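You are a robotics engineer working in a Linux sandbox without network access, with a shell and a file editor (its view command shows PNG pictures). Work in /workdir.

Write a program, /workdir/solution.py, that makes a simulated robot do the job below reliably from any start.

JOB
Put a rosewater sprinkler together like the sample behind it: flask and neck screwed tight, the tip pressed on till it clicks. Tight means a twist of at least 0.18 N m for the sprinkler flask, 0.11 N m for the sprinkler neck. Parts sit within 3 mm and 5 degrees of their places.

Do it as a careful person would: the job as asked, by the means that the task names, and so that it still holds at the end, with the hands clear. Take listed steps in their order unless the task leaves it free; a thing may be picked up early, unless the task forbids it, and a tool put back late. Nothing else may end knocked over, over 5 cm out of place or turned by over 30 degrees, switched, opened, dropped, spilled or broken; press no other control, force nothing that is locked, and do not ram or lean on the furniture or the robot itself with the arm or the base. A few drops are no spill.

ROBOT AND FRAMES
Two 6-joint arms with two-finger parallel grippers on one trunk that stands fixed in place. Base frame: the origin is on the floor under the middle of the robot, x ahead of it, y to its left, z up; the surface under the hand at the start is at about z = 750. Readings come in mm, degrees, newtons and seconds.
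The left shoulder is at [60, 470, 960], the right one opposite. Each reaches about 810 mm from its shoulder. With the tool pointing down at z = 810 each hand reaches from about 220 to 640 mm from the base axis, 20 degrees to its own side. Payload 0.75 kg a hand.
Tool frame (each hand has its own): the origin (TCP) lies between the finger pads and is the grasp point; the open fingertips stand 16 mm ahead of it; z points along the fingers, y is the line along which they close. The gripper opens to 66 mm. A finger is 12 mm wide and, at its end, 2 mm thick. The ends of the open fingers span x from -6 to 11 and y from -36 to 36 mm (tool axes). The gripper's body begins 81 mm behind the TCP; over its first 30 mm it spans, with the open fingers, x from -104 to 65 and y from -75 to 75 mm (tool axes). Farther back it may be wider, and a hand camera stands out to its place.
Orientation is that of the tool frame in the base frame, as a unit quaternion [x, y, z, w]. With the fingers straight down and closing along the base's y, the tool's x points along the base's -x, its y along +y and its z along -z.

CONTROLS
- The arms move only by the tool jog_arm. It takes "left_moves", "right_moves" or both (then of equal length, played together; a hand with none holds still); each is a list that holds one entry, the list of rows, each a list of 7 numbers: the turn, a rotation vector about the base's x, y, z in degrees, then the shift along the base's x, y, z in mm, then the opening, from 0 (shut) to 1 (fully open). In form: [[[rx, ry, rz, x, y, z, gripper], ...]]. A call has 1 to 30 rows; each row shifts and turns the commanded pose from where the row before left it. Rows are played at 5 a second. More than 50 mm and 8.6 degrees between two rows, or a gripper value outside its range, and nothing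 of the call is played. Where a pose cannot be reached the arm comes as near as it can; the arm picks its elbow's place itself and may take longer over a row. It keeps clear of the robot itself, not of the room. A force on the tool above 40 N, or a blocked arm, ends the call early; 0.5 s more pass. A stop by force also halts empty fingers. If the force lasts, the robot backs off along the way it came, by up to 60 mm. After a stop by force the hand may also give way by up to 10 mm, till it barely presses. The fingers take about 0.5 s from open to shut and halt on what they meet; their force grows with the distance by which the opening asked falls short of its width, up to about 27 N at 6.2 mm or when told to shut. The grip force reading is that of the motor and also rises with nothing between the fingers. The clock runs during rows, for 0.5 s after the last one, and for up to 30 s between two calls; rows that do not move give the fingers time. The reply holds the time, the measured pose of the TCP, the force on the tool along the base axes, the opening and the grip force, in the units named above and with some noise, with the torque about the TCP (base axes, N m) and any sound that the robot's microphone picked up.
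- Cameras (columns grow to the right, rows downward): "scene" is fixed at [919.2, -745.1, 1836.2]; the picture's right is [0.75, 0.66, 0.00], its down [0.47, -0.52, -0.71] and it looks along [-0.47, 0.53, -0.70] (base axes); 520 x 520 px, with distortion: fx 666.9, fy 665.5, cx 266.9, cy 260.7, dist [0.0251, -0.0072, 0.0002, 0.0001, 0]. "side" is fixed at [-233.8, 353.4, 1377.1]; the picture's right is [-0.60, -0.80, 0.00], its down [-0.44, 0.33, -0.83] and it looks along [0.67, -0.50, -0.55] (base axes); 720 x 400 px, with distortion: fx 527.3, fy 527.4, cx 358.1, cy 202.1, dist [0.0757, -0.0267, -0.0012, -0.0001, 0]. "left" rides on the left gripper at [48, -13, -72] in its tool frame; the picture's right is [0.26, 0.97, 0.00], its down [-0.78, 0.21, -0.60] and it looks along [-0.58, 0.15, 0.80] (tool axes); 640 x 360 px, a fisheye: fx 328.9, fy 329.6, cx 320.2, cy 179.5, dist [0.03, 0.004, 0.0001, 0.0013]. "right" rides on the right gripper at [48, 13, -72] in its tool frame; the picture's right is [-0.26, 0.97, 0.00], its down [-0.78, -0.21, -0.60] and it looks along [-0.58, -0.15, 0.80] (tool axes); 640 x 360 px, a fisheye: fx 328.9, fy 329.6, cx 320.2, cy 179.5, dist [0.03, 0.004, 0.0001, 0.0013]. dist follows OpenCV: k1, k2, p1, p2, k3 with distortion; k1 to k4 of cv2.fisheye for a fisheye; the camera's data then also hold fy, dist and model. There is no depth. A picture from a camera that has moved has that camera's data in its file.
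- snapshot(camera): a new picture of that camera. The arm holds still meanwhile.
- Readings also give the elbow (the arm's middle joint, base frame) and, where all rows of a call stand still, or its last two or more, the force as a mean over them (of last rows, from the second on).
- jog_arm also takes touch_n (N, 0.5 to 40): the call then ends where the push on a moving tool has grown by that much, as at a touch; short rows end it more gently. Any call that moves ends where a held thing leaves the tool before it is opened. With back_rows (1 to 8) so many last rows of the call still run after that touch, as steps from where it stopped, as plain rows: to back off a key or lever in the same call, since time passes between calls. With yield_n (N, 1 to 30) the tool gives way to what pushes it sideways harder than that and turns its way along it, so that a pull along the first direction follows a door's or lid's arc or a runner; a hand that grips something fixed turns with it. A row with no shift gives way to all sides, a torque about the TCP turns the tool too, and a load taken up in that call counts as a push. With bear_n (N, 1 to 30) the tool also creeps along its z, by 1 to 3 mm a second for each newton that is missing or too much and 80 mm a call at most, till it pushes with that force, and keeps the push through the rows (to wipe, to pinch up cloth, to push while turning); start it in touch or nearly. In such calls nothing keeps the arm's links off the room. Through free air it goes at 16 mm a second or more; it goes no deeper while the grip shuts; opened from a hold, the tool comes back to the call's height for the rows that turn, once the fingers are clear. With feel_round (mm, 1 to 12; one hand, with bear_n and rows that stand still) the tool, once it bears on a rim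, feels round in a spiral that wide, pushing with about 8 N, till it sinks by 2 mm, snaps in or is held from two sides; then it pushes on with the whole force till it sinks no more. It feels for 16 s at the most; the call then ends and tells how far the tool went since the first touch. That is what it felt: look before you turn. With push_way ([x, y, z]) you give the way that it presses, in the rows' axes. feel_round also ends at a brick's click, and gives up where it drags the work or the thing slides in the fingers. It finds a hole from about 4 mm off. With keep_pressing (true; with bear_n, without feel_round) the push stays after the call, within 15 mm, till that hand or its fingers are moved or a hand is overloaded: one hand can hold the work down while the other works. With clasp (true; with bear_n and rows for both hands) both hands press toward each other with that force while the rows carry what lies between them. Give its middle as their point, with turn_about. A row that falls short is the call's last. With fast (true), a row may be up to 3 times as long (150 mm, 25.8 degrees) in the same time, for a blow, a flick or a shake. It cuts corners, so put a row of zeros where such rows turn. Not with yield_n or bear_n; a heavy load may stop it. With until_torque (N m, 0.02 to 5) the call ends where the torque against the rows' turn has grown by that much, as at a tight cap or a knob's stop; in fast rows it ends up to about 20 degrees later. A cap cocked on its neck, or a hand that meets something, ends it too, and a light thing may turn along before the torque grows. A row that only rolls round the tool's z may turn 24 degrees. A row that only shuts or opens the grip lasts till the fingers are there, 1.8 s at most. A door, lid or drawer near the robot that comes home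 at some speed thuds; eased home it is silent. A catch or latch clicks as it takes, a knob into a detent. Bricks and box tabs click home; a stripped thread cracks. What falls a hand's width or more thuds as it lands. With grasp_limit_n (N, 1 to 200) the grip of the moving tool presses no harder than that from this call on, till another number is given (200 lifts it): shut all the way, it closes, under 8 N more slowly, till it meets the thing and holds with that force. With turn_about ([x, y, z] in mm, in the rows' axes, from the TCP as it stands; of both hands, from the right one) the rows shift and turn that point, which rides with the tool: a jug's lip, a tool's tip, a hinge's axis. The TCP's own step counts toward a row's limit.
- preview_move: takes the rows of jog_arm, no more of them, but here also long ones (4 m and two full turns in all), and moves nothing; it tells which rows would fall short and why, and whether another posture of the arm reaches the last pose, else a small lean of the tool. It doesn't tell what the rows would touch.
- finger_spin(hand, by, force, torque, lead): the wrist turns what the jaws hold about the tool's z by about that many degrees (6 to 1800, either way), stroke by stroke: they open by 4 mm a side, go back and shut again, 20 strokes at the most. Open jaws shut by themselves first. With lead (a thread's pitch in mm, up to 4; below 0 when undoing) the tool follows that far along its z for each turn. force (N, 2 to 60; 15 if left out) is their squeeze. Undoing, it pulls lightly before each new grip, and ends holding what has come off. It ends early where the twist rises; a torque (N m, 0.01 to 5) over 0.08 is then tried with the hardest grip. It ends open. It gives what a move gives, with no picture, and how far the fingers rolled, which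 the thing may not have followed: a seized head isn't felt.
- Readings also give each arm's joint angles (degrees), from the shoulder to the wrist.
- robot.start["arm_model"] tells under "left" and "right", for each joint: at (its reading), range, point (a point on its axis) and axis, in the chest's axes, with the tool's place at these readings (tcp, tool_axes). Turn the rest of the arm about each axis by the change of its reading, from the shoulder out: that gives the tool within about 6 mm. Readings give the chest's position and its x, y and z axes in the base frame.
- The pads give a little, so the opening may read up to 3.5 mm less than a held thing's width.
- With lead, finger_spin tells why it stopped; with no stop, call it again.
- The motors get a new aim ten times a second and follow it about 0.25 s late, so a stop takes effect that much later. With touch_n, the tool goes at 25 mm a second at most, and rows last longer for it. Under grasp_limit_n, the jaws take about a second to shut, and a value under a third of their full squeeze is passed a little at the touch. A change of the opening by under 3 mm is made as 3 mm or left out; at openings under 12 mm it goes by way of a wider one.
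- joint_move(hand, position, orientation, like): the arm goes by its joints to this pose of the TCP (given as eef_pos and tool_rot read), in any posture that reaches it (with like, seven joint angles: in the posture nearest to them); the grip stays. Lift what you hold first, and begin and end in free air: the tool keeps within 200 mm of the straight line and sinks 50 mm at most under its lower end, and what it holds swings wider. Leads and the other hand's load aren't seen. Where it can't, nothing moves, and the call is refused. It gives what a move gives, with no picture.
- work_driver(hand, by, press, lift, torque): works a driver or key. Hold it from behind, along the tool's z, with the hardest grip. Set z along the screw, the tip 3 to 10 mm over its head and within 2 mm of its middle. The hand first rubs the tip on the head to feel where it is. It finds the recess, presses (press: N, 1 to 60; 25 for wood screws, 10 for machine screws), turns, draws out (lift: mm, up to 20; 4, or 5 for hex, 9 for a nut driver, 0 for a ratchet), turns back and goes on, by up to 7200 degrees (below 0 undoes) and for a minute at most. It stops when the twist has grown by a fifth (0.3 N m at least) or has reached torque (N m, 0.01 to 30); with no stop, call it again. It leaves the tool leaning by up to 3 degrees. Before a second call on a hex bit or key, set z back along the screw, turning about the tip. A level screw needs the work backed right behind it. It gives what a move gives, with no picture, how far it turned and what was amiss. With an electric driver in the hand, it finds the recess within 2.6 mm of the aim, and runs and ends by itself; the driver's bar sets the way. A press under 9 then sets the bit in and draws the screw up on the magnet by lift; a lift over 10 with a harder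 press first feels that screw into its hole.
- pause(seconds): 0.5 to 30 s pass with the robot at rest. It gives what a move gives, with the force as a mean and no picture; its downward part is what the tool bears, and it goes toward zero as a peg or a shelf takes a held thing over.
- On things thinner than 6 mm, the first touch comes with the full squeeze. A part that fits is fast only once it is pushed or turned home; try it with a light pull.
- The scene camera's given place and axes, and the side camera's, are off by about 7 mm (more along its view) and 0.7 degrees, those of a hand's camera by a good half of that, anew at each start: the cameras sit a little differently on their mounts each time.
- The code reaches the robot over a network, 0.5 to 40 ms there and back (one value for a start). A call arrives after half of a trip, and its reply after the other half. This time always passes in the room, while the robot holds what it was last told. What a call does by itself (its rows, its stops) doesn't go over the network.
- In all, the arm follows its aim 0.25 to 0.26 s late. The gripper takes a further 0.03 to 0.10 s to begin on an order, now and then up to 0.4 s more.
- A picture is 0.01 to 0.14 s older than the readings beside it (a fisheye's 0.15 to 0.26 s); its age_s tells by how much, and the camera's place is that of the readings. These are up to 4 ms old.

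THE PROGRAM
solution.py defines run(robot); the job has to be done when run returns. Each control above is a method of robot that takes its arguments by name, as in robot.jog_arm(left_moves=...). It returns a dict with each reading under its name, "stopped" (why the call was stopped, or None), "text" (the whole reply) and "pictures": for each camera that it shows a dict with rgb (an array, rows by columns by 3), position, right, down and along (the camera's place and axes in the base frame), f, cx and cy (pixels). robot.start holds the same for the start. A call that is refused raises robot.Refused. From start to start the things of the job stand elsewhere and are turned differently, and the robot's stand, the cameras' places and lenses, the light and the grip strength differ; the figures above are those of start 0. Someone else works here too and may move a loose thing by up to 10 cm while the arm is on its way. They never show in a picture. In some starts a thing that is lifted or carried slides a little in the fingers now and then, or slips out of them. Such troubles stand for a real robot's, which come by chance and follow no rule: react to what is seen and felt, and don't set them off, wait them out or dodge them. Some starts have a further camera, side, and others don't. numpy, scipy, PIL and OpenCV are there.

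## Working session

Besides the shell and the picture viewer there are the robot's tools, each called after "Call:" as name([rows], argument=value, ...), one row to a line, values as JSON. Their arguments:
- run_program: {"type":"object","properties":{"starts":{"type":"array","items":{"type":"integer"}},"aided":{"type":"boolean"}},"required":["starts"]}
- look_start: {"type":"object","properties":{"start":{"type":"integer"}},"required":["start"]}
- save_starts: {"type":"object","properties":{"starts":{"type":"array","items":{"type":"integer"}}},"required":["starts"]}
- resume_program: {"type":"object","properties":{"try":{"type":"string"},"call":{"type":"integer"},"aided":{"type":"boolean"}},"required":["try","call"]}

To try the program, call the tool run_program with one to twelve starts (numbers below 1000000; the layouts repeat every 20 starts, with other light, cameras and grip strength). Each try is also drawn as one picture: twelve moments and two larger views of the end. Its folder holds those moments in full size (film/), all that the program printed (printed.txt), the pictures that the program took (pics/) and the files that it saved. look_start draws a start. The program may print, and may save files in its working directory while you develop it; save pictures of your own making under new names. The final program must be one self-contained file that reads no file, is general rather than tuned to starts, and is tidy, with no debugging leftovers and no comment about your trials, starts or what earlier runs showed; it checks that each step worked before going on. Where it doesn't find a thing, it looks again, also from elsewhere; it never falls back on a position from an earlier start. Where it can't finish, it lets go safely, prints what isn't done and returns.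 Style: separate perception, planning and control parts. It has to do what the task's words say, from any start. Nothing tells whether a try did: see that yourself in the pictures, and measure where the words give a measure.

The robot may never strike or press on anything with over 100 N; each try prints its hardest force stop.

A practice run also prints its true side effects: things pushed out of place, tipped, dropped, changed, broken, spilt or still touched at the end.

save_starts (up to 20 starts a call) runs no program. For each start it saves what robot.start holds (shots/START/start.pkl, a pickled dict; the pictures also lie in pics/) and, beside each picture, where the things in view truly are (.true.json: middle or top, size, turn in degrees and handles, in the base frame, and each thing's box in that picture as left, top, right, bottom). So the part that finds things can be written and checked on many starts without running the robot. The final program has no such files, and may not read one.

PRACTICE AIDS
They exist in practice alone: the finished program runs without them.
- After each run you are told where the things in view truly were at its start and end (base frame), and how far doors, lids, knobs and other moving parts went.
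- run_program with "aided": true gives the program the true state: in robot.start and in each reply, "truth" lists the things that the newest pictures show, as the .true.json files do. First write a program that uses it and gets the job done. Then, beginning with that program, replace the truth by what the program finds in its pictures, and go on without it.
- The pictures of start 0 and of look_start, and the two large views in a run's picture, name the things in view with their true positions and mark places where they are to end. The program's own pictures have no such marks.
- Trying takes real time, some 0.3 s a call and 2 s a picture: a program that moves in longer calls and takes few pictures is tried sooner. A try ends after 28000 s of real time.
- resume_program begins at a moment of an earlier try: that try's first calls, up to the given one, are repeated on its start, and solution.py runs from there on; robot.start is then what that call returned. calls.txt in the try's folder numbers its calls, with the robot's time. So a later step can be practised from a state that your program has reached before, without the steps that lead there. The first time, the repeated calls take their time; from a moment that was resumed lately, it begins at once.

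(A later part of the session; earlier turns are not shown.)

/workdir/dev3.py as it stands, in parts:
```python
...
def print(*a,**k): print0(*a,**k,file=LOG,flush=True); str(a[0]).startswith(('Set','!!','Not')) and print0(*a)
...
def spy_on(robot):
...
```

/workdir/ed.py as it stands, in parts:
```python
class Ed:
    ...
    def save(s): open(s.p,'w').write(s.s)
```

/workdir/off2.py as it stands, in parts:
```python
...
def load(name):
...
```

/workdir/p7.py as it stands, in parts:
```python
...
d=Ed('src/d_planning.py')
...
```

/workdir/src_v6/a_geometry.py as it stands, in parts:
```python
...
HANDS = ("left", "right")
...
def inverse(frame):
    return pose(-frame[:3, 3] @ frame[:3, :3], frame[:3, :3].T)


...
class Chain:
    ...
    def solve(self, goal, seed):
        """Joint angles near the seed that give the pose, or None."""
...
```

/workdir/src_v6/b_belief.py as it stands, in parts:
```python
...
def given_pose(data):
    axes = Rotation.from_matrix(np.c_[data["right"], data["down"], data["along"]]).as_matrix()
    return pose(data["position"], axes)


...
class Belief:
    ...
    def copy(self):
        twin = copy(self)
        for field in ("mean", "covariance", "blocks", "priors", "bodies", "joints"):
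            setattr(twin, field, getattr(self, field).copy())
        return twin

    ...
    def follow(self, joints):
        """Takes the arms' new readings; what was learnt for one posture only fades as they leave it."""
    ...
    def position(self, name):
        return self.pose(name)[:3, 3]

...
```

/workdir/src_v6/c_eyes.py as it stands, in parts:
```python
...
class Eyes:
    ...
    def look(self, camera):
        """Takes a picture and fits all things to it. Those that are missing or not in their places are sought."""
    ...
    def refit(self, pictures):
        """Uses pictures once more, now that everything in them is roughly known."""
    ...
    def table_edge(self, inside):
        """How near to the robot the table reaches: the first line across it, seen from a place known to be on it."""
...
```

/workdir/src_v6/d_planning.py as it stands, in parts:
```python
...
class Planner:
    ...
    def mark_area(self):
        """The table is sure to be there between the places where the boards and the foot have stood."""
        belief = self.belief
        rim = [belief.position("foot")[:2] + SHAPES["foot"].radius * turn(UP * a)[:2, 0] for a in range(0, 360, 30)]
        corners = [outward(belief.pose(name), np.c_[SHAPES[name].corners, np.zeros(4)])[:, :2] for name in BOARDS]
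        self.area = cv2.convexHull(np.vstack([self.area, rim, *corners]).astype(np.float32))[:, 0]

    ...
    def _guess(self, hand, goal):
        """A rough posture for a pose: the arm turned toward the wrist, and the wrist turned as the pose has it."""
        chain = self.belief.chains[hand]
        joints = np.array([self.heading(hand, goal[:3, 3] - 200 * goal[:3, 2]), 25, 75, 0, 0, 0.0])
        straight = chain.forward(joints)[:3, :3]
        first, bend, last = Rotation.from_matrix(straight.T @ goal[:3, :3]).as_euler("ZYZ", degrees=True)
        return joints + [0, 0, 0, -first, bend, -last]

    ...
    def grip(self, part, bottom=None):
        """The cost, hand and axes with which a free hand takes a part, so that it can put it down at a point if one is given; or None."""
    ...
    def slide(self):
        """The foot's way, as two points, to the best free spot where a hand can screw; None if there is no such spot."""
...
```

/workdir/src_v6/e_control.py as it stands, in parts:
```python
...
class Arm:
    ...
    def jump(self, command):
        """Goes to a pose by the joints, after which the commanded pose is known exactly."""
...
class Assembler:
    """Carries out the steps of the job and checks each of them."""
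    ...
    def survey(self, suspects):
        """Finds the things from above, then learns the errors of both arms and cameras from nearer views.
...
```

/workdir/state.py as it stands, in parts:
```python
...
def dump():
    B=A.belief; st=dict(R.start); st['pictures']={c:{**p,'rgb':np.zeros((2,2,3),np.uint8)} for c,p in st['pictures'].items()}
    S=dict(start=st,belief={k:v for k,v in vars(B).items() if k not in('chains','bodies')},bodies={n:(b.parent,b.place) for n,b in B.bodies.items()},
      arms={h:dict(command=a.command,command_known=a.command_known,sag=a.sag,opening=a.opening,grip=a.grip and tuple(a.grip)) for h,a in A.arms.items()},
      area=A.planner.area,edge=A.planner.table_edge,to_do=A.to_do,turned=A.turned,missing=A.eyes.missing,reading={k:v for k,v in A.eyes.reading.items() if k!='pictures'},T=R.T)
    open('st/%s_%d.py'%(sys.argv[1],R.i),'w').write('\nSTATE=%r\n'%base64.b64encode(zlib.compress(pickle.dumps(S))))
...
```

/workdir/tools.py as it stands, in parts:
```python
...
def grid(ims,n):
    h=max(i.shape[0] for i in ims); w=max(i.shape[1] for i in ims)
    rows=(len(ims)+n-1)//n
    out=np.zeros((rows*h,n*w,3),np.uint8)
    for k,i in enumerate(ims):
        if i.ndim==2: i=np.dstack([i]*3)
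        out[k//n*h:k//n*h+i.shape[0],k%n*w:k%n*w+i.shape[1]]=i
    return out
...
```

```bash
cd /workdir && cat > e27.py <<'EOF'
def run(robot):
    R=spy_on(robot); A=R.A=Assembler(R); B=A.belief; P=A.planner
    for arm in A.arms.values(): arm.jump(arm.home)
    A.survey([])
    for n,b in B.bodies.items(): print('!!',n,b.parent,B.position(n).round(),R.T.get(n,{}).get('centre'))
    way=P.slide(); print('!! way',way,'edge',P.table_edge); print('!! grip',P.grip('foot',way[-1]),P.grip('foot'))
    st={k:v for k,v in vars(B.copy()).items() if k not in('chains','bodies')},{n:(b.parent,b.place) for n,b in B.bodies.items()}
    pickle.dump(R.log,open('log.pkl','wb')); pickle.dump([('x','foot',st,[],P.area,P.table_edge)],open('rec.pkl','wb'))
EOF
./mkdev.sh e27.py; cat src/c_eyes.py
```

```text
# ======================================================================== perception: finding things

def resting(shape, axis):
    """The pose in which a part with its axis this way rests on level ground, its heart over the origin."""
    rotation = rotation_onto(UP, axis)
    heart = rotation @ shape.heart.mean(0)
    return pose([-heart[0], -heart[1], -(shape.rings @ rotation[2]).min()], rotation)


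def directions(tilts, step):
    """Directions at these angles from the vertical, about so many degrees apart."""
    return [turn(UP * heading) @ turn([0, tilt, 0]) @ UP for tilt in tilts
            for heading in np.linspace(0, 360, int(360 * np.sin(tilt * DEG) / step) + 1, endpoint=False)]


def probes(shape, frame, eye, pixel_angle, slack=0.0):
    """Pairs of points just inside and just outside a shape's outline, or by some slack more."""
    local_eye = inward(frame, eye)
    pixel = pixel_angle * np.linalg.norm(local_eye)
    points, tangents, normals, kind, material, _ = shape.edges(local_eye, 5 * pixel + slack)
    keep = (kind == LIMB) & (material == shape.material) & ~shape.hides(local_eye, points, -0.25)
    across = unit(np.cross(tangents, points - local_eye))
    across *= np.sign((across * normals).sum(1, keepdims=True))
    depths = (3.0 * pixel, 8.0) if isinstance(shape, Board) else (2.0 * pixel + slack,)
    return [outward(frame, np.vstack([(points + side * depth * across)[keep] for depth in depths])) for side in (-1, 1)]


def filling(views, shape, stance, spots):
    """How much of a shape's material some views (picture, camera's pose) show at each spot, and how well each view shows it."""
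    hearts = spots[:, None] + outward(stance, shape.heart)
    filled, shown = np.array([picture.material_at(camera, hearts, shape.material) for picture, camera in views]).mean(3).swapaxes(0, 1)
    return filled.sum(0) / np.maximum(shown.sum(0), 1), shown


def candidates(views, shape, stances, spots, count, slack=0.0):
    """The few poses, each a stance at a spot, at which an outline stands out best in some views."""
    filled, shown = filling(views, shape, stances[0], spots)
    spots, shown, found = spots[filled > 0.4], shown[:, filled > 0.4], []
    tiles = spots[:, :2] // 60
    for tile in np.unique(tiles, axis=0):
        inside = (tiles == tile).all(1)
        near, middle = spots[inside], spots[inside].mean(0)
        clearest = [views[index] for index in np.argsort(-shown[:, inside].mean(1))[:4]]
        for stance in stances:
            contrast = np.zeros(len(near))
            for picture, camera in clearest:
                pair = probes(shape, shifted(stance, middle), camera[:3, 3], 1 / picture.lens.focal[0], slack)
                inner, outer = ((near - middle)[:, None] + points for points in pair)
                contrast += picture.contrast(camera, inner, outer, shape.material)[0].mean(1) / len(clearest)
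            found.append((contrast.max(), shifted(stance, near[contrast.argmax()])))
    chosen = []
    for contrast, frame in sorted(found, key=lambda entry: -entry[0]):
        if contrast > 0.15 and len(chosen) < count and all(np.abs(difference(frame, other)).max() > 25 for other in chosen):
            chosen.append(frame)
    return chosen


def spots_between(low, high, step=3.0):
    xs, ys = np.meshgrid(np.arange(low[0], high[0], step), np.arange(low[1], high[1], step))
    return np.c_[xs.ravel(), ys.ravel(), np.full(xs.size, TABLE_Z)]


# How well a thing fits a picture at a pose, and the pins that lead a fit there.
Sighting = namedtuple("Sighting", "score frame pins")


class Eyes:
    """Keeps the belief up to date with the robot's readings and pictures."""
    ON_PEG = (0.3, 0.3, 0.01, 0.5, 0.5, 0.2)
    ON_GROUND = (1.0, 1.0, 0.01, 2.0, 2.0, 0.3)
    SLID = (4.0, 4.0, 0.01, 0.8, 0.8, 1.0)
    ASTRAY = (8.0, 8.0, 0.01, 3.0, 3.0, 3.0)
    WORK_AREA = ((200, -480), (800, 480))
    FARTHEST_MOVE = 125.0
    MISFIT, GOOD_FIT, FEWEST_POINTS = 0.08, 0.16, 25
    PROMINENT = 0.33

    def __init__(self, robot):
        self.robot, self.belief = robot, Belief(robot.start)
        self.missing, self.moved = {*BOARDS, "foot", "sample"}, set()
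        self.first_survey = None
        self.note(robot.start)

    def note(self, reply):
        self.reading = reply
        self.belief.follow({hand: chain.refine(chain.from_reading(reply[hand + "_joint angles"]), read_pose(reply, hand))
                            for hand, chain in self.belief.chains.items()})

    def picture(self, camera):
        belief = self.belief
        data = self.robot.snapshot(camera=camera)["pictures"][camera]
        joints = dict(belief.joints)
        if camera in HANDS:
            joints[camera] = belief.chains[camera].refine(joints[camera], given_pose(data) @ inverse(belief.mounts[camera]))
            belief.follow(joints)
        return Picture(camera, data, joints, {hand: self.reading[hand + "_finger_gap"] for hand in HANDS})

    def look(self, camera):
        """Takes a picture and fits all things to it. Those that are missing or not in their places are sought."""
        belief, picture = self.belief, self.picture(camera)
        if belief.held(camera):
            self.follow_hold(picture, belief.held(camera))
        trial = belief.copy()
        picture.fits = trial.observe(picture, list(belief.bodies))
        self.missing -= {name for name in picture.fits if self.shows(picture, name)}
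        wanted = [name for name in (*BOARDS, "foot", "sample") if name in self.missing or self._doubtful(picture, name)]
        found = {name: self.seek(picture, name) for name in wanted}
        self.missing -= {name for name in wanted if found[name]}
        if wanted:
            gone = [part for name in wanted if not found[name] and self.misses(picture, name) for part in belief.stack(name)]
            picture.fits.update(belief.observe(picture, [name for name in belief.bodies if name not in gone], sum(found.values(), [])))
        else:
            belief.mean, belief.covariance = trial.mean, trial.covariance
        if "tip" in belief.bodies and belief.bodies["tip"].parent not in BOARDS:
            self.read_holes(picture, belief, 150)
        return picture

    @staticmethod
    def read_holes(picture, belief, farthest):
        """The tip's outline hardly tells how it leans; from near by, the rings of holes in its top do. Returns whether they show."""
        middle = 15.5 * UP
        camera = inverse(belief.pose("tip") @ pose(middle)) @ belief.camera_frame(picture)[0]
        if np.linalg.norm(camera[:3, 3]) > farthest:
            return False
        leans = Rotation.from_rotvec(np.array(list(product(range(-20, 21), range(-20, 21), [0]))) * DEG).as_matrix()
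        holes = np.einsum("mij,nj->mni", leans, TIP_HOLES - middle)
        facing = (unit(holes) * unit(camera[:3, 3] - holes)).sum(-1) > 0.25
        darkness = picture.sample(picture.specks, picture.lens.project(inward(camera, holes)))
        scores = (darkness * facing).sum(1) / np.maximum(facing.sum(1), 80)
        clear = scores.max() > max(0.06, 3 * np.median(scores))
        if clear:
            belief.swivel("tip", middle, leans[scores.argmax()])
        return clear

    def shows(self, picture, name):
        """Whether a picture clearly shows a thing in its place."""
        fit, count = picture.fits.get(name, (0.0, 0))
        return count >= self.FEWEST_POINTS and fit > self.GOOD_FIT

    def misses(self, picture, name):
        """Whether a picture should have shown a thing and did not. The collar's glints blur it from afar."""
        fit, count = picture.fits.get(name, (0.0, 0))
        return count >= self.FEWEST_POINTS * (2 if name == "collar" else 1) and fit < self.MISFIT

    def gone(self, name, pictures):
        """Whether a thing is clearly missing in one of some pictures and shows in none."""
        return any(self.misses(picture, name) for picture in pictures) and self.unconfirmed(name, pictures)

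    def unconfirmed(self, name, pictures):
        """Whether the place of a thing is in view in some pictures and none of them clearly shows it."""
        in_view = any(picture.fits.get(name, (0.0, 0))[1] >= self.FEWEST_POINTS for picture in pictures)
        return in_view and not any(self.shows(picture, name) for picture in pictures)

    def _doubtful(self, picture, name):
        body = self.belief.bodies.get(name)
        return body is not None and body.parent is None and any(self.misses(picture, part) for part in self.belief.stack(name))

    def refit(self, pictures):
        """Uses pictures once more, now that everything in them is roughly known."""
        belief, joints = self.belief, dict(self.belief.joints)
        belief.forget_certainty()
        for picture in pictures:
            belief.follow(picture.joints)
            belief.observe(picture, list(belief.bodies))
        belief.follow(joints)

    def table_edge(self, inside):
        """How near to the robot the table reaches: the first line across it, seen from a place known to be on it."""
        picture = self.picture("scene")
        fits = self.belief.observe(picture, list(self.belief.bodies))
        if max(fits[name][0] for name in BOARDS) < self.GOOD_FIT:
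            return inside
        xs = np.arange(inside, inside - 200, -2.0)
        points = np.array([[[x, y, TABLE_Z] for y in range(-380, 381, 10)] for x in xs])
        colours = picture.sample(picture.colour, picture.lens.project(inward(self.belief.camera_frame(picture)[0], points)))
        change = np.linalg.norm(np.median(colours[6:] - colours[:-6], axis=1), axis=1)
        return xs[np.argmax(change > 2.2) + 3]

    # ---------------------------------------------------------------- parts in the fingers

    def follow_hold(self, picture, part):
        """Searches a hand's picture for a part that may have slid or turned in its fingers, and moves it where it fits far better."""
        belief, shape, hand = self.belief, SHAPES[part], picture.camera
        tool, hold, bare = belief.pose(hand), belief.relative(part, hand), picture.unmasked()
        camera, down = inverse(tool) @ belief.camera_frame(picture)[0], unit(-tool[2, :3] * [1, 0, 1])
        pivot = outward(hold, PARTS[part].carry.height * UP)

        def likelihood(shifts, place):
            aside = np.linalg.norm(shifts - np.maximum(shifts @ down, 0)[..., None] * down, axis=-1)
            return 1 / (1 + (aside / 7) ** 2) / (1 + (angle_between(place[:3, 2], hold[:3, 2]) / 40) ** 2)

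        def refined(start):
            fit, place = self._held_fit(picture, part, start)
            return fit * likelihood(outward(place, PARTS[part].carry.height * UP) - pivot, place), place

        shifts = np.array(list(product(range(-9, 10), [0], range(-3, 15))), float)
        angles, rough = np.arange(-3, 4) * np.clip(330 / shape.height, 4, 10), []
        for sideways, forward in product([0] if part == "neck" else angles, angles):
            place = pose(pivot, turn([sideways, forward, 0])) @ shifted(hold, -pivot)
            pair = probes(shape, place, camera[:3, 3], 1 / picture.lens.focal[0], 0.2)
            scores = bare.contrast(camera, *(points + shifts[:, None] for points in pair), shape.material)[0].mean(1)
            scores *= likelihood(shifts, place)
            rough.append((scores.max(), shifted(place, shifts[scores.argmax()])))
        score, place = max((refined(start) for _, start in sorted(rough, key=lambda entry: -entry[0])[:10]), key=lambda entry: entry[0])
        present = refined(hold)[0]
        if score > max(1.4 * present, present + 0.05):
            belief.put(part, hand, place, self.SLID)

    def _held_fit(self, picture, part, start):
        """Fits a held part to its hand's picture. Returns how well it fits, and the hold that it comes to."""
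        trial = self.belief.copy()
        trial.put(part, picture.camera, start, self.SLID)
        trial.observe(picture, [part])
        return self._edge_fit(picture, trial, part), trial.relative(part, picture.camera)

    @staticmethod
    def _edge_fit(picture, belief, part):
        """How well a part's outline fits a picture; the edges around a hole that is in view add to it."""
        outline, shape = belief.outline(picture, [part]), SHAPES[part]
        if len(outline["kind"]) < 3:
            return 0.0
        misses, quality = picture.match(outline, np.full(len(outline["kind"]), Belief.SPREADS[-1]))
        kinds = [(outline["name"] == part) & (outline["kind"] == kind) for kind in ((LIMB, CREASE) if shape.bore or shape.socket else (LIMB,))]
        return sum((quality * (np.abs(misses) < 1.2))[mine].sum() / max(mine.sum(), 1) for mine in kinds)

    # ---------------------------------------------------------------- things that stand on the table

    def _stand(self, belief, name, frame):
        """Starts a thing anew, roughly at a pose on the table; a new board comes with its parts."""
        new = name not in belief.bodies
        belief.put(name, None, frame, (0.02, 0.02, 10.0 if name in BOARDS else 0.01, 40.0, 40.0, 0.1))
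        if new and name in BOARDS:
            for part, (along, height) in SHAPES[name].pegs.items():
                belief.put(part, name, pose([along, 0, height]), self.ON_PEG)

    def _sighting(self, picture, name, frame):
        """Fits a thing and all on it, starting from a pose; the part that stands out least gives the score."""
        trial = self.belief.copy()
        self._stand(trial, name, frame)
        fit, count = trial.observe(picture, trial.stack(name))[name]
        camera = trial.camera_frame(picture)[0]
        score = min(self._prominence(picture, trial, part) for part in trial.stack(name) if part != "collar")
        if fit < self.GOOD_FIT or count < self.FEWEST_POINTS or not self._plausible(picture, trial, name):
            score = 0.0
        pins = [(name, point, picture.lens.project(inward(camera, outward(trial.pose(name), point))))
                for point in ([[60, 0, 10], [-60, 0, 10]] if name in BOARDS else [[0, 0, 10]])]
        return Sighting(score, frame, pins)

    @staticmethod
    def _prominence(picture, belief, name):
        """How clearly a body's material ends at its outline, from 0 to 1; 0 where too little of it is in view."""
        camera, shape = belief.camera_frame(picture)[0], SHAPES[name]
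        inner, outer = probes(shape, belief.pose(name), camera[:3, 3], 1 / picture.lens.focal[0])
        contrast, shown = picture.contrast(camera, inner, outer, shape.material)
        return contrast.sum() / max(shown.sum(), 0.75 * len(shown))

    def _plausible(self, picture, belief, name):
        """A foot stands on the bare table, and the sample's is the one that has a bead on it from the start."""
        if name not in ("foot", "sample"):
            return True
        camera, frame = belief.camera_frame(picture)[0], belief.pose(name)
        outer = probes(SHAPES["foot"], frame, camera[:3, 3], 1 / picture.lens.focal[0])[1]
        if picture.material_at(camera, outer[None], FELT)[0].mean() > 0.1 and name not in self.belief.bodies:
            return False
        return "bead" in belief.stack(name) or self._bears_bead(picture, belief, name) == (name == "sample")

    @staticmethod
    def _bears_bead(picture, belief, name):
        """Whether a foot has a bead on it, as the sample's has; None where the picture does not tell."""
        ring = outward(shifted(belief.pose(name), PARTS["bead"].home * UP), SHAPES["bead"].heart * [1.5, 1.5, 1])
        camera = belief.camera_frame(picture)[0]
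        copper, shown = picture.material_at(camera, ring[None], COPPER)
        brass = picture.material_at(camera, ring[None], BRASS)[0]
        return bool((copper > brass + 0.1).mean() > 0.2) if shown.all() else None

    def seek(self, picture, name):
        """Searches a picture for a thing on the table and starts it anew where it is found. Returns its pins."""
        belief, known = self.belief, name in self.belief.bodies
        place = belief.position(name) if known else None
        spots = spots_between(*((place - self.FARTHEST_MOVE, place + self.FARTHEST_MOVE) if known else self.WORK_AREA))
        stances = [pose(rotation=turn(UP * angle)) for angle in range(0, 360, 10 if name in BOARDS else 360)]
        frames = candidates([(picture, belief.camera_frame(picture)[0])], SHAPES[name], stances, spots, 4)
        best = max((self._sighting(picture, name, frame) for frame in frames), key=lambda sighting: sighting.score, default=None)
        if best is None or best.score < self.PROMINENT:
            return []
        if known:
            shift = np.linalg.norm(best.frame[:3, 3] - place)
            doubt = np.sqrt(np.trace(belief.doubt(name, picture.camera, place)))
            if doubt > 5 and shift < 3 * doubt:
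                return best.pins
            if shift > 5:
                self.moved.add(name)
        self._stand(belief, name, best.frame)
        return best.pins

    # ---------------------------------------------------------------- parts that have gone astray

    @staticmethod
    def _unexplained(belief, pictures):
        """Views, as pictures with their cameras' poses, in which all the known parts are masked."""
        trial, views = belief.copy(), []
        for picture in pictures:
            trial.follow(picture.joints)
            trial.observe(picture, list(trial.bodies))
            camera = trial.camera_frame(picture)[0]
            views.append((picture.without(camera, [(SHAPES[name], trial.pose(name)) for name in trial.bodies if name not in BOARDS]), camera))
        return views

    def glimpse(self, part, pictures):
        """Rough poses, the likeliest first, at which a lost part may stand or lie: on the ground, or on the work."""
        belief, shape = self.belief, SHAPES[part]
        spots = spots_between(*self.WORK_AREA)
        spots[:, 2] = belief.ground(spots)
        base = PARTS[part].base
        if base in belief.stack("foot"):
            heights = np.arange(PARTS[part].loose, SHAPES[base].height + 3, 3.0)
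            spots = np.vstack([spots, outward(belief.pose(base), heights[:, None] * UP)])
        stances = [resting(shape, axis) for axis in directions((0, 90), 1200 / max(shape.height, 30))]
        if self.first_survey:
            spots = spots[filling(self._unexplained(*self.first_survey), shape, stances[0], spots)[0] < 0.25]
        return candidates(self._unexplained(belief, pictures), shape, stances, spots, 3, slack=2.0)

    def pin_down(self, part, rough, pictures):
        """Fits a lost part, near a rough pose but turned in any way, to some near pictures. Returns whether it is there."""
        belief, shape = self.belief, SHAPES[part]
        skin, step = outward(rough, shape.skin), max(2.5, shape.radius / 6)
        spots = np.array(list(product(*(np.arange(low - 12, high + 12, step) for low, high in zip(skin.min(0), skin.max(0))))))
        apart = 14 if part == "neck" else 22.5
        stances = [pose(-rotation @ shape.heart.mean(0), rotation)
                   for axis in directions(np.arange(0, 91 if shape.bore else 170, apart), apart) for rotation in [rotation_onto(UP, axis)]]
        starts = candidates(self._unexplained(belief, pictures), shape, stances, spots, 10, slack=1.0)
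        score, frame = max((self._trial(part, start, pictures) for start in starts), key=lambda trial: trial[0], default=(0.0, None))
        if score > self.PROMINENT * self.GOOD_FIT:
            self._lodge(part, frame)
        return part in belief.bodies

    def _lodge(self, part, frame):
        """Starts a found part anew: on its base, its peg or the ground where it stands on one of them, else just as it was seen."""
        belief, base = self.belief, PARTS[part].base
        board = next(name for name in BOARDS if part in SHAPES[name].pegs)
        along, height = SHAPES[board].pegs[part]
        rests = [(board, [along, 0, height], self.ON_PEG), (None, [*frame[:2, 3], belief.ground(frame[:3, 3])], self.ON_GROUND)]
        if base in belief.stack("foot"):
            rests += [(base, height * UP, self.ON_PEG) for height in (PARTS[part].loose, PARTS[part].home)]
        misses = [np.linalg.norm(outward(belief.pose(parent), point) - frame[:3, 3]) for parent, point, _ in rests]
        parent, point, sigma = rests[np.argmin(misses)]
        if min(misses) < 4 and angle_between(frame[:3, 2], UP) < 10:
            belief.put(part, parent, pose(point), sigma)
        else:
            belief.put(part, None, frame, (3.0, 3.0, 0.01, 1.5, 1.5, 1.5))

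    def _trial(self, part, frame, pictures):
        """Fits a part to pictures, starting from a pose. Returns how well it fits without sinking into the ground, and its pose."""
        for _ in range(2):
            trial, scores = self.belief.copy(), []
            trial.put(part, None, frame, self.ASTRAY)
            for picture in pictures:
                trial.follow(picture.joints)
                trial.observe(picture, list(trial.bodies))
                holes = part == "tip" and self.read_holes(picture, trial, 220)
                scores.append((self._edge_fit(picture, trial, part) + 0.5 * holes) * self._prominence(picture, trial, part))
            frame = trial.pose(part)
        points = outward(frame, SHAPES[part].rings)
        sunk = max(0.0, trial.ground(points).min() - points[..., 2].min())
        return np.mean(scores) / (1 + (sunk / 5) ** 2), frame
```

Call:
run_program(starts=[59], aided=true)

```text
start 59: the program ran to its end; ended at 80 s after 27 calls; force stops 0; side effects: none; picture: runs/062_start59/film.png
truly, at the start (base frame, mm): sprinkler foot middle [457.0, 54.0, 783.0], turned 103.0 degrees; copper bead middle [347.0, -123.0, 777.0], turned 77.0 degrees; green petal collar middle [440.0, 173.0, 775.0], turned 99.0 degrees; sprinkler flask middle [426.0, 262.0, 808.0], turned 99.0 degrees; sprinkler neck middle [334.0, -181.0, 811.0], turned 77.0 degrees; pierced sprinkler tip middle [361.0, -64.0, 776.0], turned 77.0 degrees; long peg board middle [347.0, -123.0, 764.0], turned -103.0 degrees; water jug middle [400.0, -350.0, 855.0], turned -70.0 degrees; small peg board middle [433.0, 217.0, 764.0], turned -81.0 degrees; sample sign middle [549.0, 170.0, 769.0], turned -76.0 degrees
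truly, at the end (base frame, mm): sprinkler foot middle [457.0, 54.0, 783.0], turned 103.0 degrees; copper bead middle [347.0, -123.0, 777.0], turned 77.0 degrees; green petal collar middle [440.0, 173.0, 775.0], turned 99.0 degrees; sprinkler flask middle [426.0, 262.0, 808.0], turned 99.0 degrees; sprinkler neck middle [334.0, -181.0, 811.0], turned 77.0 degrees; pierced sprinkler tip middle [361.0, -64.0, 776.0], turned 77.0 degrees; small peg board middle [433.0, 217.0, 764.0], turned -81.0 degrees; sample sprinkler middle [604.0, 304.0, 879.0], turned 99.0 degrees; sample sign middle [549.0, 170.0, 769.0], turned -76.0 degrees; water jug middle [400.0, -350.0, 855.0], turned -70.0 degrees; white paper wrapper middle [721.0, 272.0, 751.0], its own corners [[725.0, 247.0, 750.0], [744.0, 282.0, 750.0], [717.0, 297.0, 750.0], [699.0, 261.0, 750.0]], 100% lying open; red and green broom middle [765.0, -21.0, 774.0], turned 16.0 degrees; long peg board middle [347.0, -123.0, 764.0], turned -103.0 degrees; black oil bottle middle [614.0, 566.0, 772.0], turned 58.0 degrees; lid middle [571.0, 593.0, 772.0], turned 58.0 degrees
!! small board None [438. 225. 750.] [433.0, 217.0, 764.0]
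!! collar small board [445. 181. 770.] [440.0, 173.0, 775.0]
!! flask small board [430. 269. 762.] [426.0, 262.0, 808.0]
!! long board None [ 355. -118.  750.] [347.0, -123.0, 764.0]
!! neck long board [ 343. -177.  762.] [334.0, -181.0, 811.0]
!! bead long board [ 356. -118.  770.] [347.0, -123.0, 777.0]
!! tip long board [368. -59. 762.] [361.0, -64.0, 776.0]
!! sample None [610. 314. 750.] [604.0, 304.0, 879.0]
!! foot None [464.  61. 750.] [457.0, 54.0, 783.0]
!! way [array([463.66,  60.71, 750.  ]), array([338.19,  62.34, 750.  ])] edge 274.193115234375
!! grip (np.float64(1.6654026638501152), 'left', array([[ 0.27,  0.96,  0.  ],
       [ 0.96, -0.27,  0.  ],
       [ 0.  ,  0.  , -1.  ]])) (np.float64(1.6075557102231597), 'left', array([[ 0.27,  0.96,  0.  ],
       [ 0.96, -0.27,  0.  ],
       [ 0.  ,  0.  , -1.  ]]))
```

```bash
cd /workdir && ls runs/061_start59 runs/061_start59/pics | head -40; head -45 runs/061_start59/calls.txt | cut -c1-200; echo; head -30 runs/062_start59/calls.txt | cut -c1-200; cat runs/062_start59/dev.txt | cut -c1-200; cat replay.py
```

```text
runs/061_start59:
calls.txt
film
film.png
pics
printed.txt
solution.py

runs/061_start59/pics:
000_left.json
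000_left.png
000_right.json
000_right.png
000_scene.json
000_scene.png
000_side.json
000_side.png
005_left.json
005_left.png
008_left.json
008_left.png
014_right.json
014_right.png
016_right.json
016_right.png
023_right.json
023_right.png
027_right.json
027_right.png
033_left.json
033_left.png
037_left.json
037_left.png
038_scene.json
038_scene.png
049_left.json
049_left.png
051_left.json
051_left.png
056_right.json
1 1.5 s joint_move
2 2.9 s joint_move
3 7.3 s jog_arm
4 7.3 s snapshot
5 16.3 s jog_arm
6 16.3 s snapshot
7 23.2 s jog_arm
8 24.1 s jog_arm
9 28.8 s jog_arm
10 28.8 s snapshot
11 32.9 s jog_arm
12 32.9 s snapshot
13 40.1 s jog_arm
14 41.0 s jog_arm
15 48.2 s jog_arm
16 51.5 s jog_arm
17 51.5 s snapshot
18 58.8 s jog_arm
19 59.9 s jog_arm
20 60.0 s snapshot
21 67.2 s jog_arm
22 68.3 s jog_arm
23 74.4 s jog_arm
24 74.4 s snapshot
25 81.3 s jog_arm
26 83.1 s jog_arm
27 83.1 s snapshot
28 85.3 s snapshot
29 88.2 s jog_arm
30 89.5 s jog_arm
31 90.4 s jog_arm
32 91.8 s jog_arm
33 98.3 s jog_arm
34 99.8 s jog_arm
35 104.6 s jog_arm
36 104.6 s snapshot
37 108.7 s jog_arm
38 108.7 s snapshot
39 115.6 s jog_arm
40 116.5 s jog_arm
41 121.2 s jog_arm
42 121.2 s snapshot
43 125.2 s jog_arm
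44 125.3 s snapshot
45 132.4 s jog_arm

1 1.5 s joint_move
2 2.9 s joint_move
3 7.5 s jog_arm
4 7.5 s snapshot
5 15.3 s jog_arm
6 15.3 s snapshot
7 22.8 s jog_arm
8 23.7 s jog_arm
9 28.4 s jog_arm
10 28.4 s snapshot
11 33.4 s jog_arm
12 33.5 s snapshot
13 40.2 s jog_arm
14 41.2 s jog_arm
15 47.9 s jog_arm
16 47.9 s snapshot
17 54.7 s jog_arm
18 55.5 s jog_arm
19 55.5 s snapshot
20 62.2 s jog_arm
21 63.1 s jog_arm
22 69.2 s jog_arm
23 69.2 s snapshot
24 76.2 s jog_arm
25 77.7 s jog_arm
26 77.7 s snapshot
27 79.5 s snapshot
== survey [] #2
  look 1 #4 l fing:0.40 smal:0.40 coll:0.26 flas:0.29 long:0.32 neck:0.36 bead:0.57 tip:0.29 samp:0.30  [smal+] [long+] [foot-] [samp+]
  look 2 #6 l smal:0.38 coll:0.16 flas:0.34 long:0.35 neck:0.35 bead:0.58 tip:0.31 samp:0.34 fing:0.40 foot:0.29  [foot+]
  look 3 #10 r smal:0.49 long:0.53 neck:0.32 bead:0.58 tip:0.22 fing:0.64  [long+]
  look 4 #12 r long:0.48 neck:0.38 bead:0.63 tip:0.33 foot:0.34 fing:0.62 
  look 5 #16 r smal:0.38 coll:0.14 flas:0.30 long:0.54 neck:0.28 bead:0.59 tip:0.34 samp:0.25 foot:0.35 fing:0.62 
  look 6 #19 r long:0.57 neck:0.39 bead:0.69 tip:0.42 foot:0.34 fing:0.68 
  look 7 #23 l smal:0.39 coll:0.29 flas:0.34 long:0.42 tip:0.34 samp:0.24 foot:0.34 fing:0.43 
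  look 8 #26 l smal:0.47 coll:0.43 flas:0.30 samp:0.24 foot:0.20 fing:0.39 
!! small board None [438. 225. 750.] [433.0, 217.0, 764.0]
!! collar small board [445. 181. 770.] [440.0, 173.0, 775.0]
!! flask small board [430. 269. 762.] [426.0, 262.0, 808.0]
!! long board None [ 355. -118.  750.] [347.0, -123.0, 764.0]
!! neck long board [ 343. -177.  762.] [334.0, -181.0, 811.0]
!! bead long board [ 356. -118.  770.] [347.0, -123.0, 777.0]
!! tip long board [368. -59. 762.] [361.0, -64.0, 776.0]
!! sample None [610. 314. 750.] [604.0, 304.0, 879.0]
!! foot None [464.  61. 750.] [457.0, 54.0, 783.0]
!! way [array([463.66,  60.71, 750.  ]), array([338.19,  62.34, 750.  ])] edge 274.193115234375
!! grip (np.float64(1.6654026638501152), 'left', array([[ 0.27,  0.96,  0.  ],
       [ 0.96, -0.27,  0.  ],
       [ 0.  ,  0.  , -1.  ]])) (np.float64(1.6075557102231597), 'left', array([[ 0.27,  0.96,  0.  ],
       [ 0.96, -0.27,  0.  ],
       [ 0.  ,  0.  , -1.  ]]))
import pickle,glob,json,re,cv2,numpy as np,os
class End(BaseException): pass
class Replay:
    class Refused(Exception): pass
    def __init__(s,d):
        s.L=pickle.load(open(d+'/log.pkl','rb')); s.start=s.L[0][2]; s.i=0
        s.pics=sorted((f for f in glob.glob(d+'/pics/*.png') if not os.path.basename(f).startswith('000')),key=lambda f:int(os.path.basename(f).split('_')[0])); s.T={}
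    def __getattr__(s,name):
        def f(**k):
            s.i+=1
            if s.i>=len(s.L) or s.L[s.i][0]!=name: raise End
            r=dict(s.L[s.i][2]); s.T.update({t['name']:t for t in r.get('truth',[])})
            if name=='snapshot':
                p=s.pics.pop(0); data=json.load(open(p[:-3]+'json')); data['rgb']=cv2.imread(p)[...,::-1].copy(); r['pictures']={k['camera']:data}; s.data=data; s.file=p
            return r
        return f
def program(d):
    src=open(d+'/solution.py').read(); src=src[:src.index('\nTRUTH_NAMES=')]; G={}; exec(src,G); return G
```

```bash
cd /workdir && cat > t46.py <<'EOF'
# replay the first survey of an unaided run from its pictures
from off2 import *
import tools,glob,json,os
def survey(run,s,n=9):
    fs=sorted(f for f in glob.glob('/workdir/runs/%s/pics/*.png'%run) if not os.path.basename(f).startswith('000'))
    q=[]
    class R:
        start=tools.load(s)
        class Refused(Exception): pass
        @staticmethod
        def snapshot(camera): return {'pictures':{camera:q.pop()}}
    A=Assembler(R); B=A.belief; P=A.planner; E=A.eyes
    home={h:B.chains[h].solve(a.home,P._guess(h,a.home)) for h,a in A.arms.items()}
    pics=[]; rgbs=[]
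    for f in fs[:n]:
        cam=f[:-4].split('_')[-1]; d=json.load(open(f[:-3]+'json')); d['rgb']=cv2.imread(f)[...,::-1].copy(); q.append(d); rgbs.append(d['rgb'])
        j=dict(home)
        if cam in HANDS:
            tool=given_pose(d)@inverse(B.mounts[cam]); j[cam]=B.chains[cam].solve(tool,P._guess(cam,tool))
        B.follow(j)
        if cam=='scene':
            P.mark_area()
            if not E.moved: E.refit(pics)
            P.table_edge=E.table_edge(P.area[:,0].min()); continue
        p=E.look(cam); pics.append(p)
        print(os.path.basename(f),' '.join('%s:%.2f'%(k[:4],v[0]) for k,v in p.fits.items() if v[1]>20),E.missing,E.moved,{k:B.position(k)[:2].round() for k in('foot','sample') if k in B.bodies})
        if len(pics)==4: P.mark_area()
    B.follow(home)
    return A,B,P,pics,rgbs
if __name__=='__main__':
    import shutil
    A,B,P,pics,rgbs=survey(sys.argv[1],int(sys.argv[1].split('start')[1]))
    for n,b in B.bodies.items(): print(n,b.parent,B.position(n).round())
    way=P.slide(); print(way,P.table_edge); print(P.grip('foot',way[-1]),P.grip('foot'))
EOF
ls shots | head -50 | tr '\n' ' '; cat tools.py | head -30
```

```text
0 1 10 11 12 13 14 15 16 17 18 19 2 3 4 5 6 7 8 9 import pickle, json, glob, numpy as np, cv2
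def load(s): return pickle.load(open(f'/workdir/shots/{s}/start.pkl','rb'))
def truth(s):
    th={}
    for f in glob.glob(f'/workdir/shots/{s}/pics/*.true.json'):
        for t in json.load(open(f))['things']: th[t['name']]=t
    return th
def boxes(s,cam):
    return {t['name']:t.get('box') for t in json.load(open(f'/workdir/shots/{s}/pics/000_{cam}.true.json'))['things']}
def save(name,rgb): cv2.imwrite('/workdir/v/'+name+'.png',cv2.cvtColor(np.ascontiguousarray(rgb),cv2.COLOR_RGB2BGR))
def grid(ims,n):
    h=max(i.shape[0] for i in ims); w=max(i.shape[1] for i in ims)
    rows=(len(ims)+n-1)//n
    out=np.zeros((rows*h,n*w,3),np.uint8)
    for k,i in enumerate(ims):
        if i.ndim==2: i=np.dstack([i]*3)
        out[k//n*h:k//n*h+i.shape[0],k%n*w:k%n*w+i.shape[1]]=i
    return out
def plot(series,w=900,h=150):
    im=np.full((h,w,3),255,np.uint8); lo=min(np.min(s) for s in series); hi=max(np.max(s) for s in series)+1e-9
    for s,col in zip(series,[(255,0,0),(0,0,255),(0,150,0),(0,0,0),(200,120,0),(150,0,150)]):
        P=np.c_[np.linspace(40,w-1,len(s)),(hi-np.array(s))/(hi-lo)*(h-10)+5].astype(np.int32); cv2.polylines(im,[P],False,col,1,cv2.LINE_AA)
    cv2.putText(im,'%.2f'%hi,(0,12),0,.4,(0,0,0)); cv2.putText(im,'%.2f'%lo,(0,h-3),0,.4,(0,0,0)); im[-1]=0
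    return im
```

Call:
save_starts(starts=[59])

```text
shots/59: start.pkl, pics/000_scene.true.json, pics/000_right.true.json, pics/000_left.true.json, pics/000_side.true.json
```

```bash
cd /workdir && export OMP_NUM_THREADS=1 && python t46.py 061_start59
```

```text
005_left.png fing:0.40 long:0.35 neck:0.34 bead:0.53 tip:0.33 samp:0.30 {'small board', 'foot'} set() {'sample': array([608., 309.])}
008_left.png long:0.35 neck:0.33 bead:0.60 tip:0.30 samp:0.29 fing:0.40 smal:0.39 coll:0.22 flas:0.35 foot:0.30 set() set() {'foot': array([461.,  64.]), 'sample': array([607., 317.])}
014_right.png long:0.53 neck:0.33 bead:0.65 tip:0.24 smal:0.48 fing:0.64 set() set() {'foot': array([460.,  63.]), 'sample': array([606., 316.])}
016_right.png long:0.50 neck:0.39 bead:0.66 tip:0.39 foot:0.37 fing:0.63 set() set() {'foot': array([461.,  63.]), 'sample': array([607., 317.])}
023_right.png samp:0.28 smal:0.46 coll:0.27 flas:0.36 foot:0.38 fing:0.64 set() set() {'foot': array([460.,  63.]), 'sample': array([606., 316.])}
027_right.png samp:0.26 foot:0.41 fing:0.60 set() set() {'foot': array([460.,  63.]), 'sample': array([606., 316.])}
033_left.png samp:0.26 smal:0.47 flas:0.27 fing:0.40 set() set() {'foot': array([463.,  61.]), 'sample': array([610., 313.])}
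037_left.png samp:0.29 smal:0.45 coll:0.45 flas:0.29 fing:0.36 set() set() {'foot': array([464.,  59.]), 'sample': array([611., 310.])}
long board None [ 354. -119.  750.]
neck long board [ 341. -178.  762.]
bead long board [ 354. -119.  770.]
tip long board [367. -60. 762.]
sample None [609. 312. 750.]
small board None [437. 223. 750.]
collar small board [445. 179. 770.]
flask small board [430. 268. 762.]
foot None [463.  59. 750.]
[array([462.57,  58.94, 750.01]), array([331.54,  65.28, 750.  ])] 273.54376220703125
(np.float64(1.4634794290188187), 'left', array([[ 0.27,  0.96,  0.  ],
       [ 0.96, -0.27, -0.  ],
       [-0.  ,  0.  , -1.  ]])) (np.float64(1.4064446222922857), 'left', array([[ 0.27,  0.96,  0.  ],
       [ 0.96, -0.27, -0.  ],
       [-0.  ,  0.  , -1.  ]]))
```

```bash
cd /workdir && python - <<'EOF'
import json,glob,numpy as np,cv2,tools
fs=sorted(f for f in glob.glob('runs/061_start59/pics/*.png') if '/000' not in f)
for f in fs[:40]:
    d=json.load(open(f[:-3]+'json')); p=np.array(d['position']); a=np.array(d['along']); print(f.split('/')[-1],p.round(),(p+a*(750-p[2])/a[2]).round())
tools.save('a',tools.grid([cv2.imread(f)[...,::-1] for f in fs[:8]],2))
EOF
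```

```text
005_left.png [ 253.  186. 1119.] [527. 193. 750.]
008_left.png [ 225.   80. 1089.] [546.  17. 750.]
014_right.png [ 254. -184. 1120.] [ 530. -192.  750.]
016_right.png [ 225.  -86. 1087.] [582. -43. 750.]
023_right.png [ 477. -163. 1016.] [559. 112. 750.]
027_right.png [ 369. -103.  924.] [592.  81. 750.]
033_left.png [ 361.  229. 1004.] [620. 351. 750.]
037_left.png [ 476.  380. 1061.] [648. 212. 750.]
038_scene.png [-325. -203. 1339.] [768. -57. 750.]
049_left.png [ 252.  182. 1118.] [497. 183. 750.]
051_left.png [ 219.   79. 1090.] [536.  14. 750.]
056_right.png [ 254. -187. 1116.] [ 530. -220.  750.]
059_right.png [ 225.  -83. 1087.] [584. -44. 750.]
066_right.png [ 468. -161. 1016.] [549. 113. 750.]
070_right.png [ 360. -108.  923.] [581.  75. 750.]
075_left.png [ 352.  229. 1002.] [606. 349. 750.]
079_left.png [ 476.  370. 1038.] [637. 213. 750.]
089_left.png [ 252.  181. 1119.] [496. 183. 750.]
091_left.png [ 219.   81. 1089.] [534.  19. 750.]
096_right.png [ 255. -187. 1115.] [ 528. -219.  750.]
098_right.png [ 224.  -83. 1085.] [580. -40. 750.]
104_right.png [ 468. -169. 1016.] [551. 106. 750.]
108_right.png [ 359. -109.  924.] [582.  74. 750.]
113_left.png [ 350.  227. 1001.] [604. 346. 750.]
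116_left.png [ 469.  372. 1064.] [642. 198. 750.]
121_right.png [ 351. -289.  995.] [398. -27. 750.]
124_right.png [ 227. -197.  968.] [ 483. -121.  750.]
126_right.png [249. -84. 924.] [ 447. -209.  750.]
130_right.png [ 340. -139.  931.] [ 409. -118.  750.]
139_left.png [ 251.  180. 1117.] [494. 180. 750.]
142_left.png [ 220.   78. 1090.] [536.  16. 750.]
146_right.png [ 255. -190. 1115.] [ 531. -223.  750.]
148_right.png [ 224.  -87. 1088.] [585. -46. 750.]
154_right.png [ 464. -170. 1018.] [547. 107. 750.]
157_right.png [ 360. -107.  926.] [588.  80. 750.]
162_left.png [ 350.  226. 1002.] [605. 344. 750.]
165_left.png [ 470.  372. 1062.] [640. 199. 750.]
170_right.png [ 351. -288.  995.] [397. -25. 750.]
172_right.png [ 227. -198.  969.] [ 486. -122.  750.]
174_right.png [249. -85. 926.] [ 450. -212.  750.]
```

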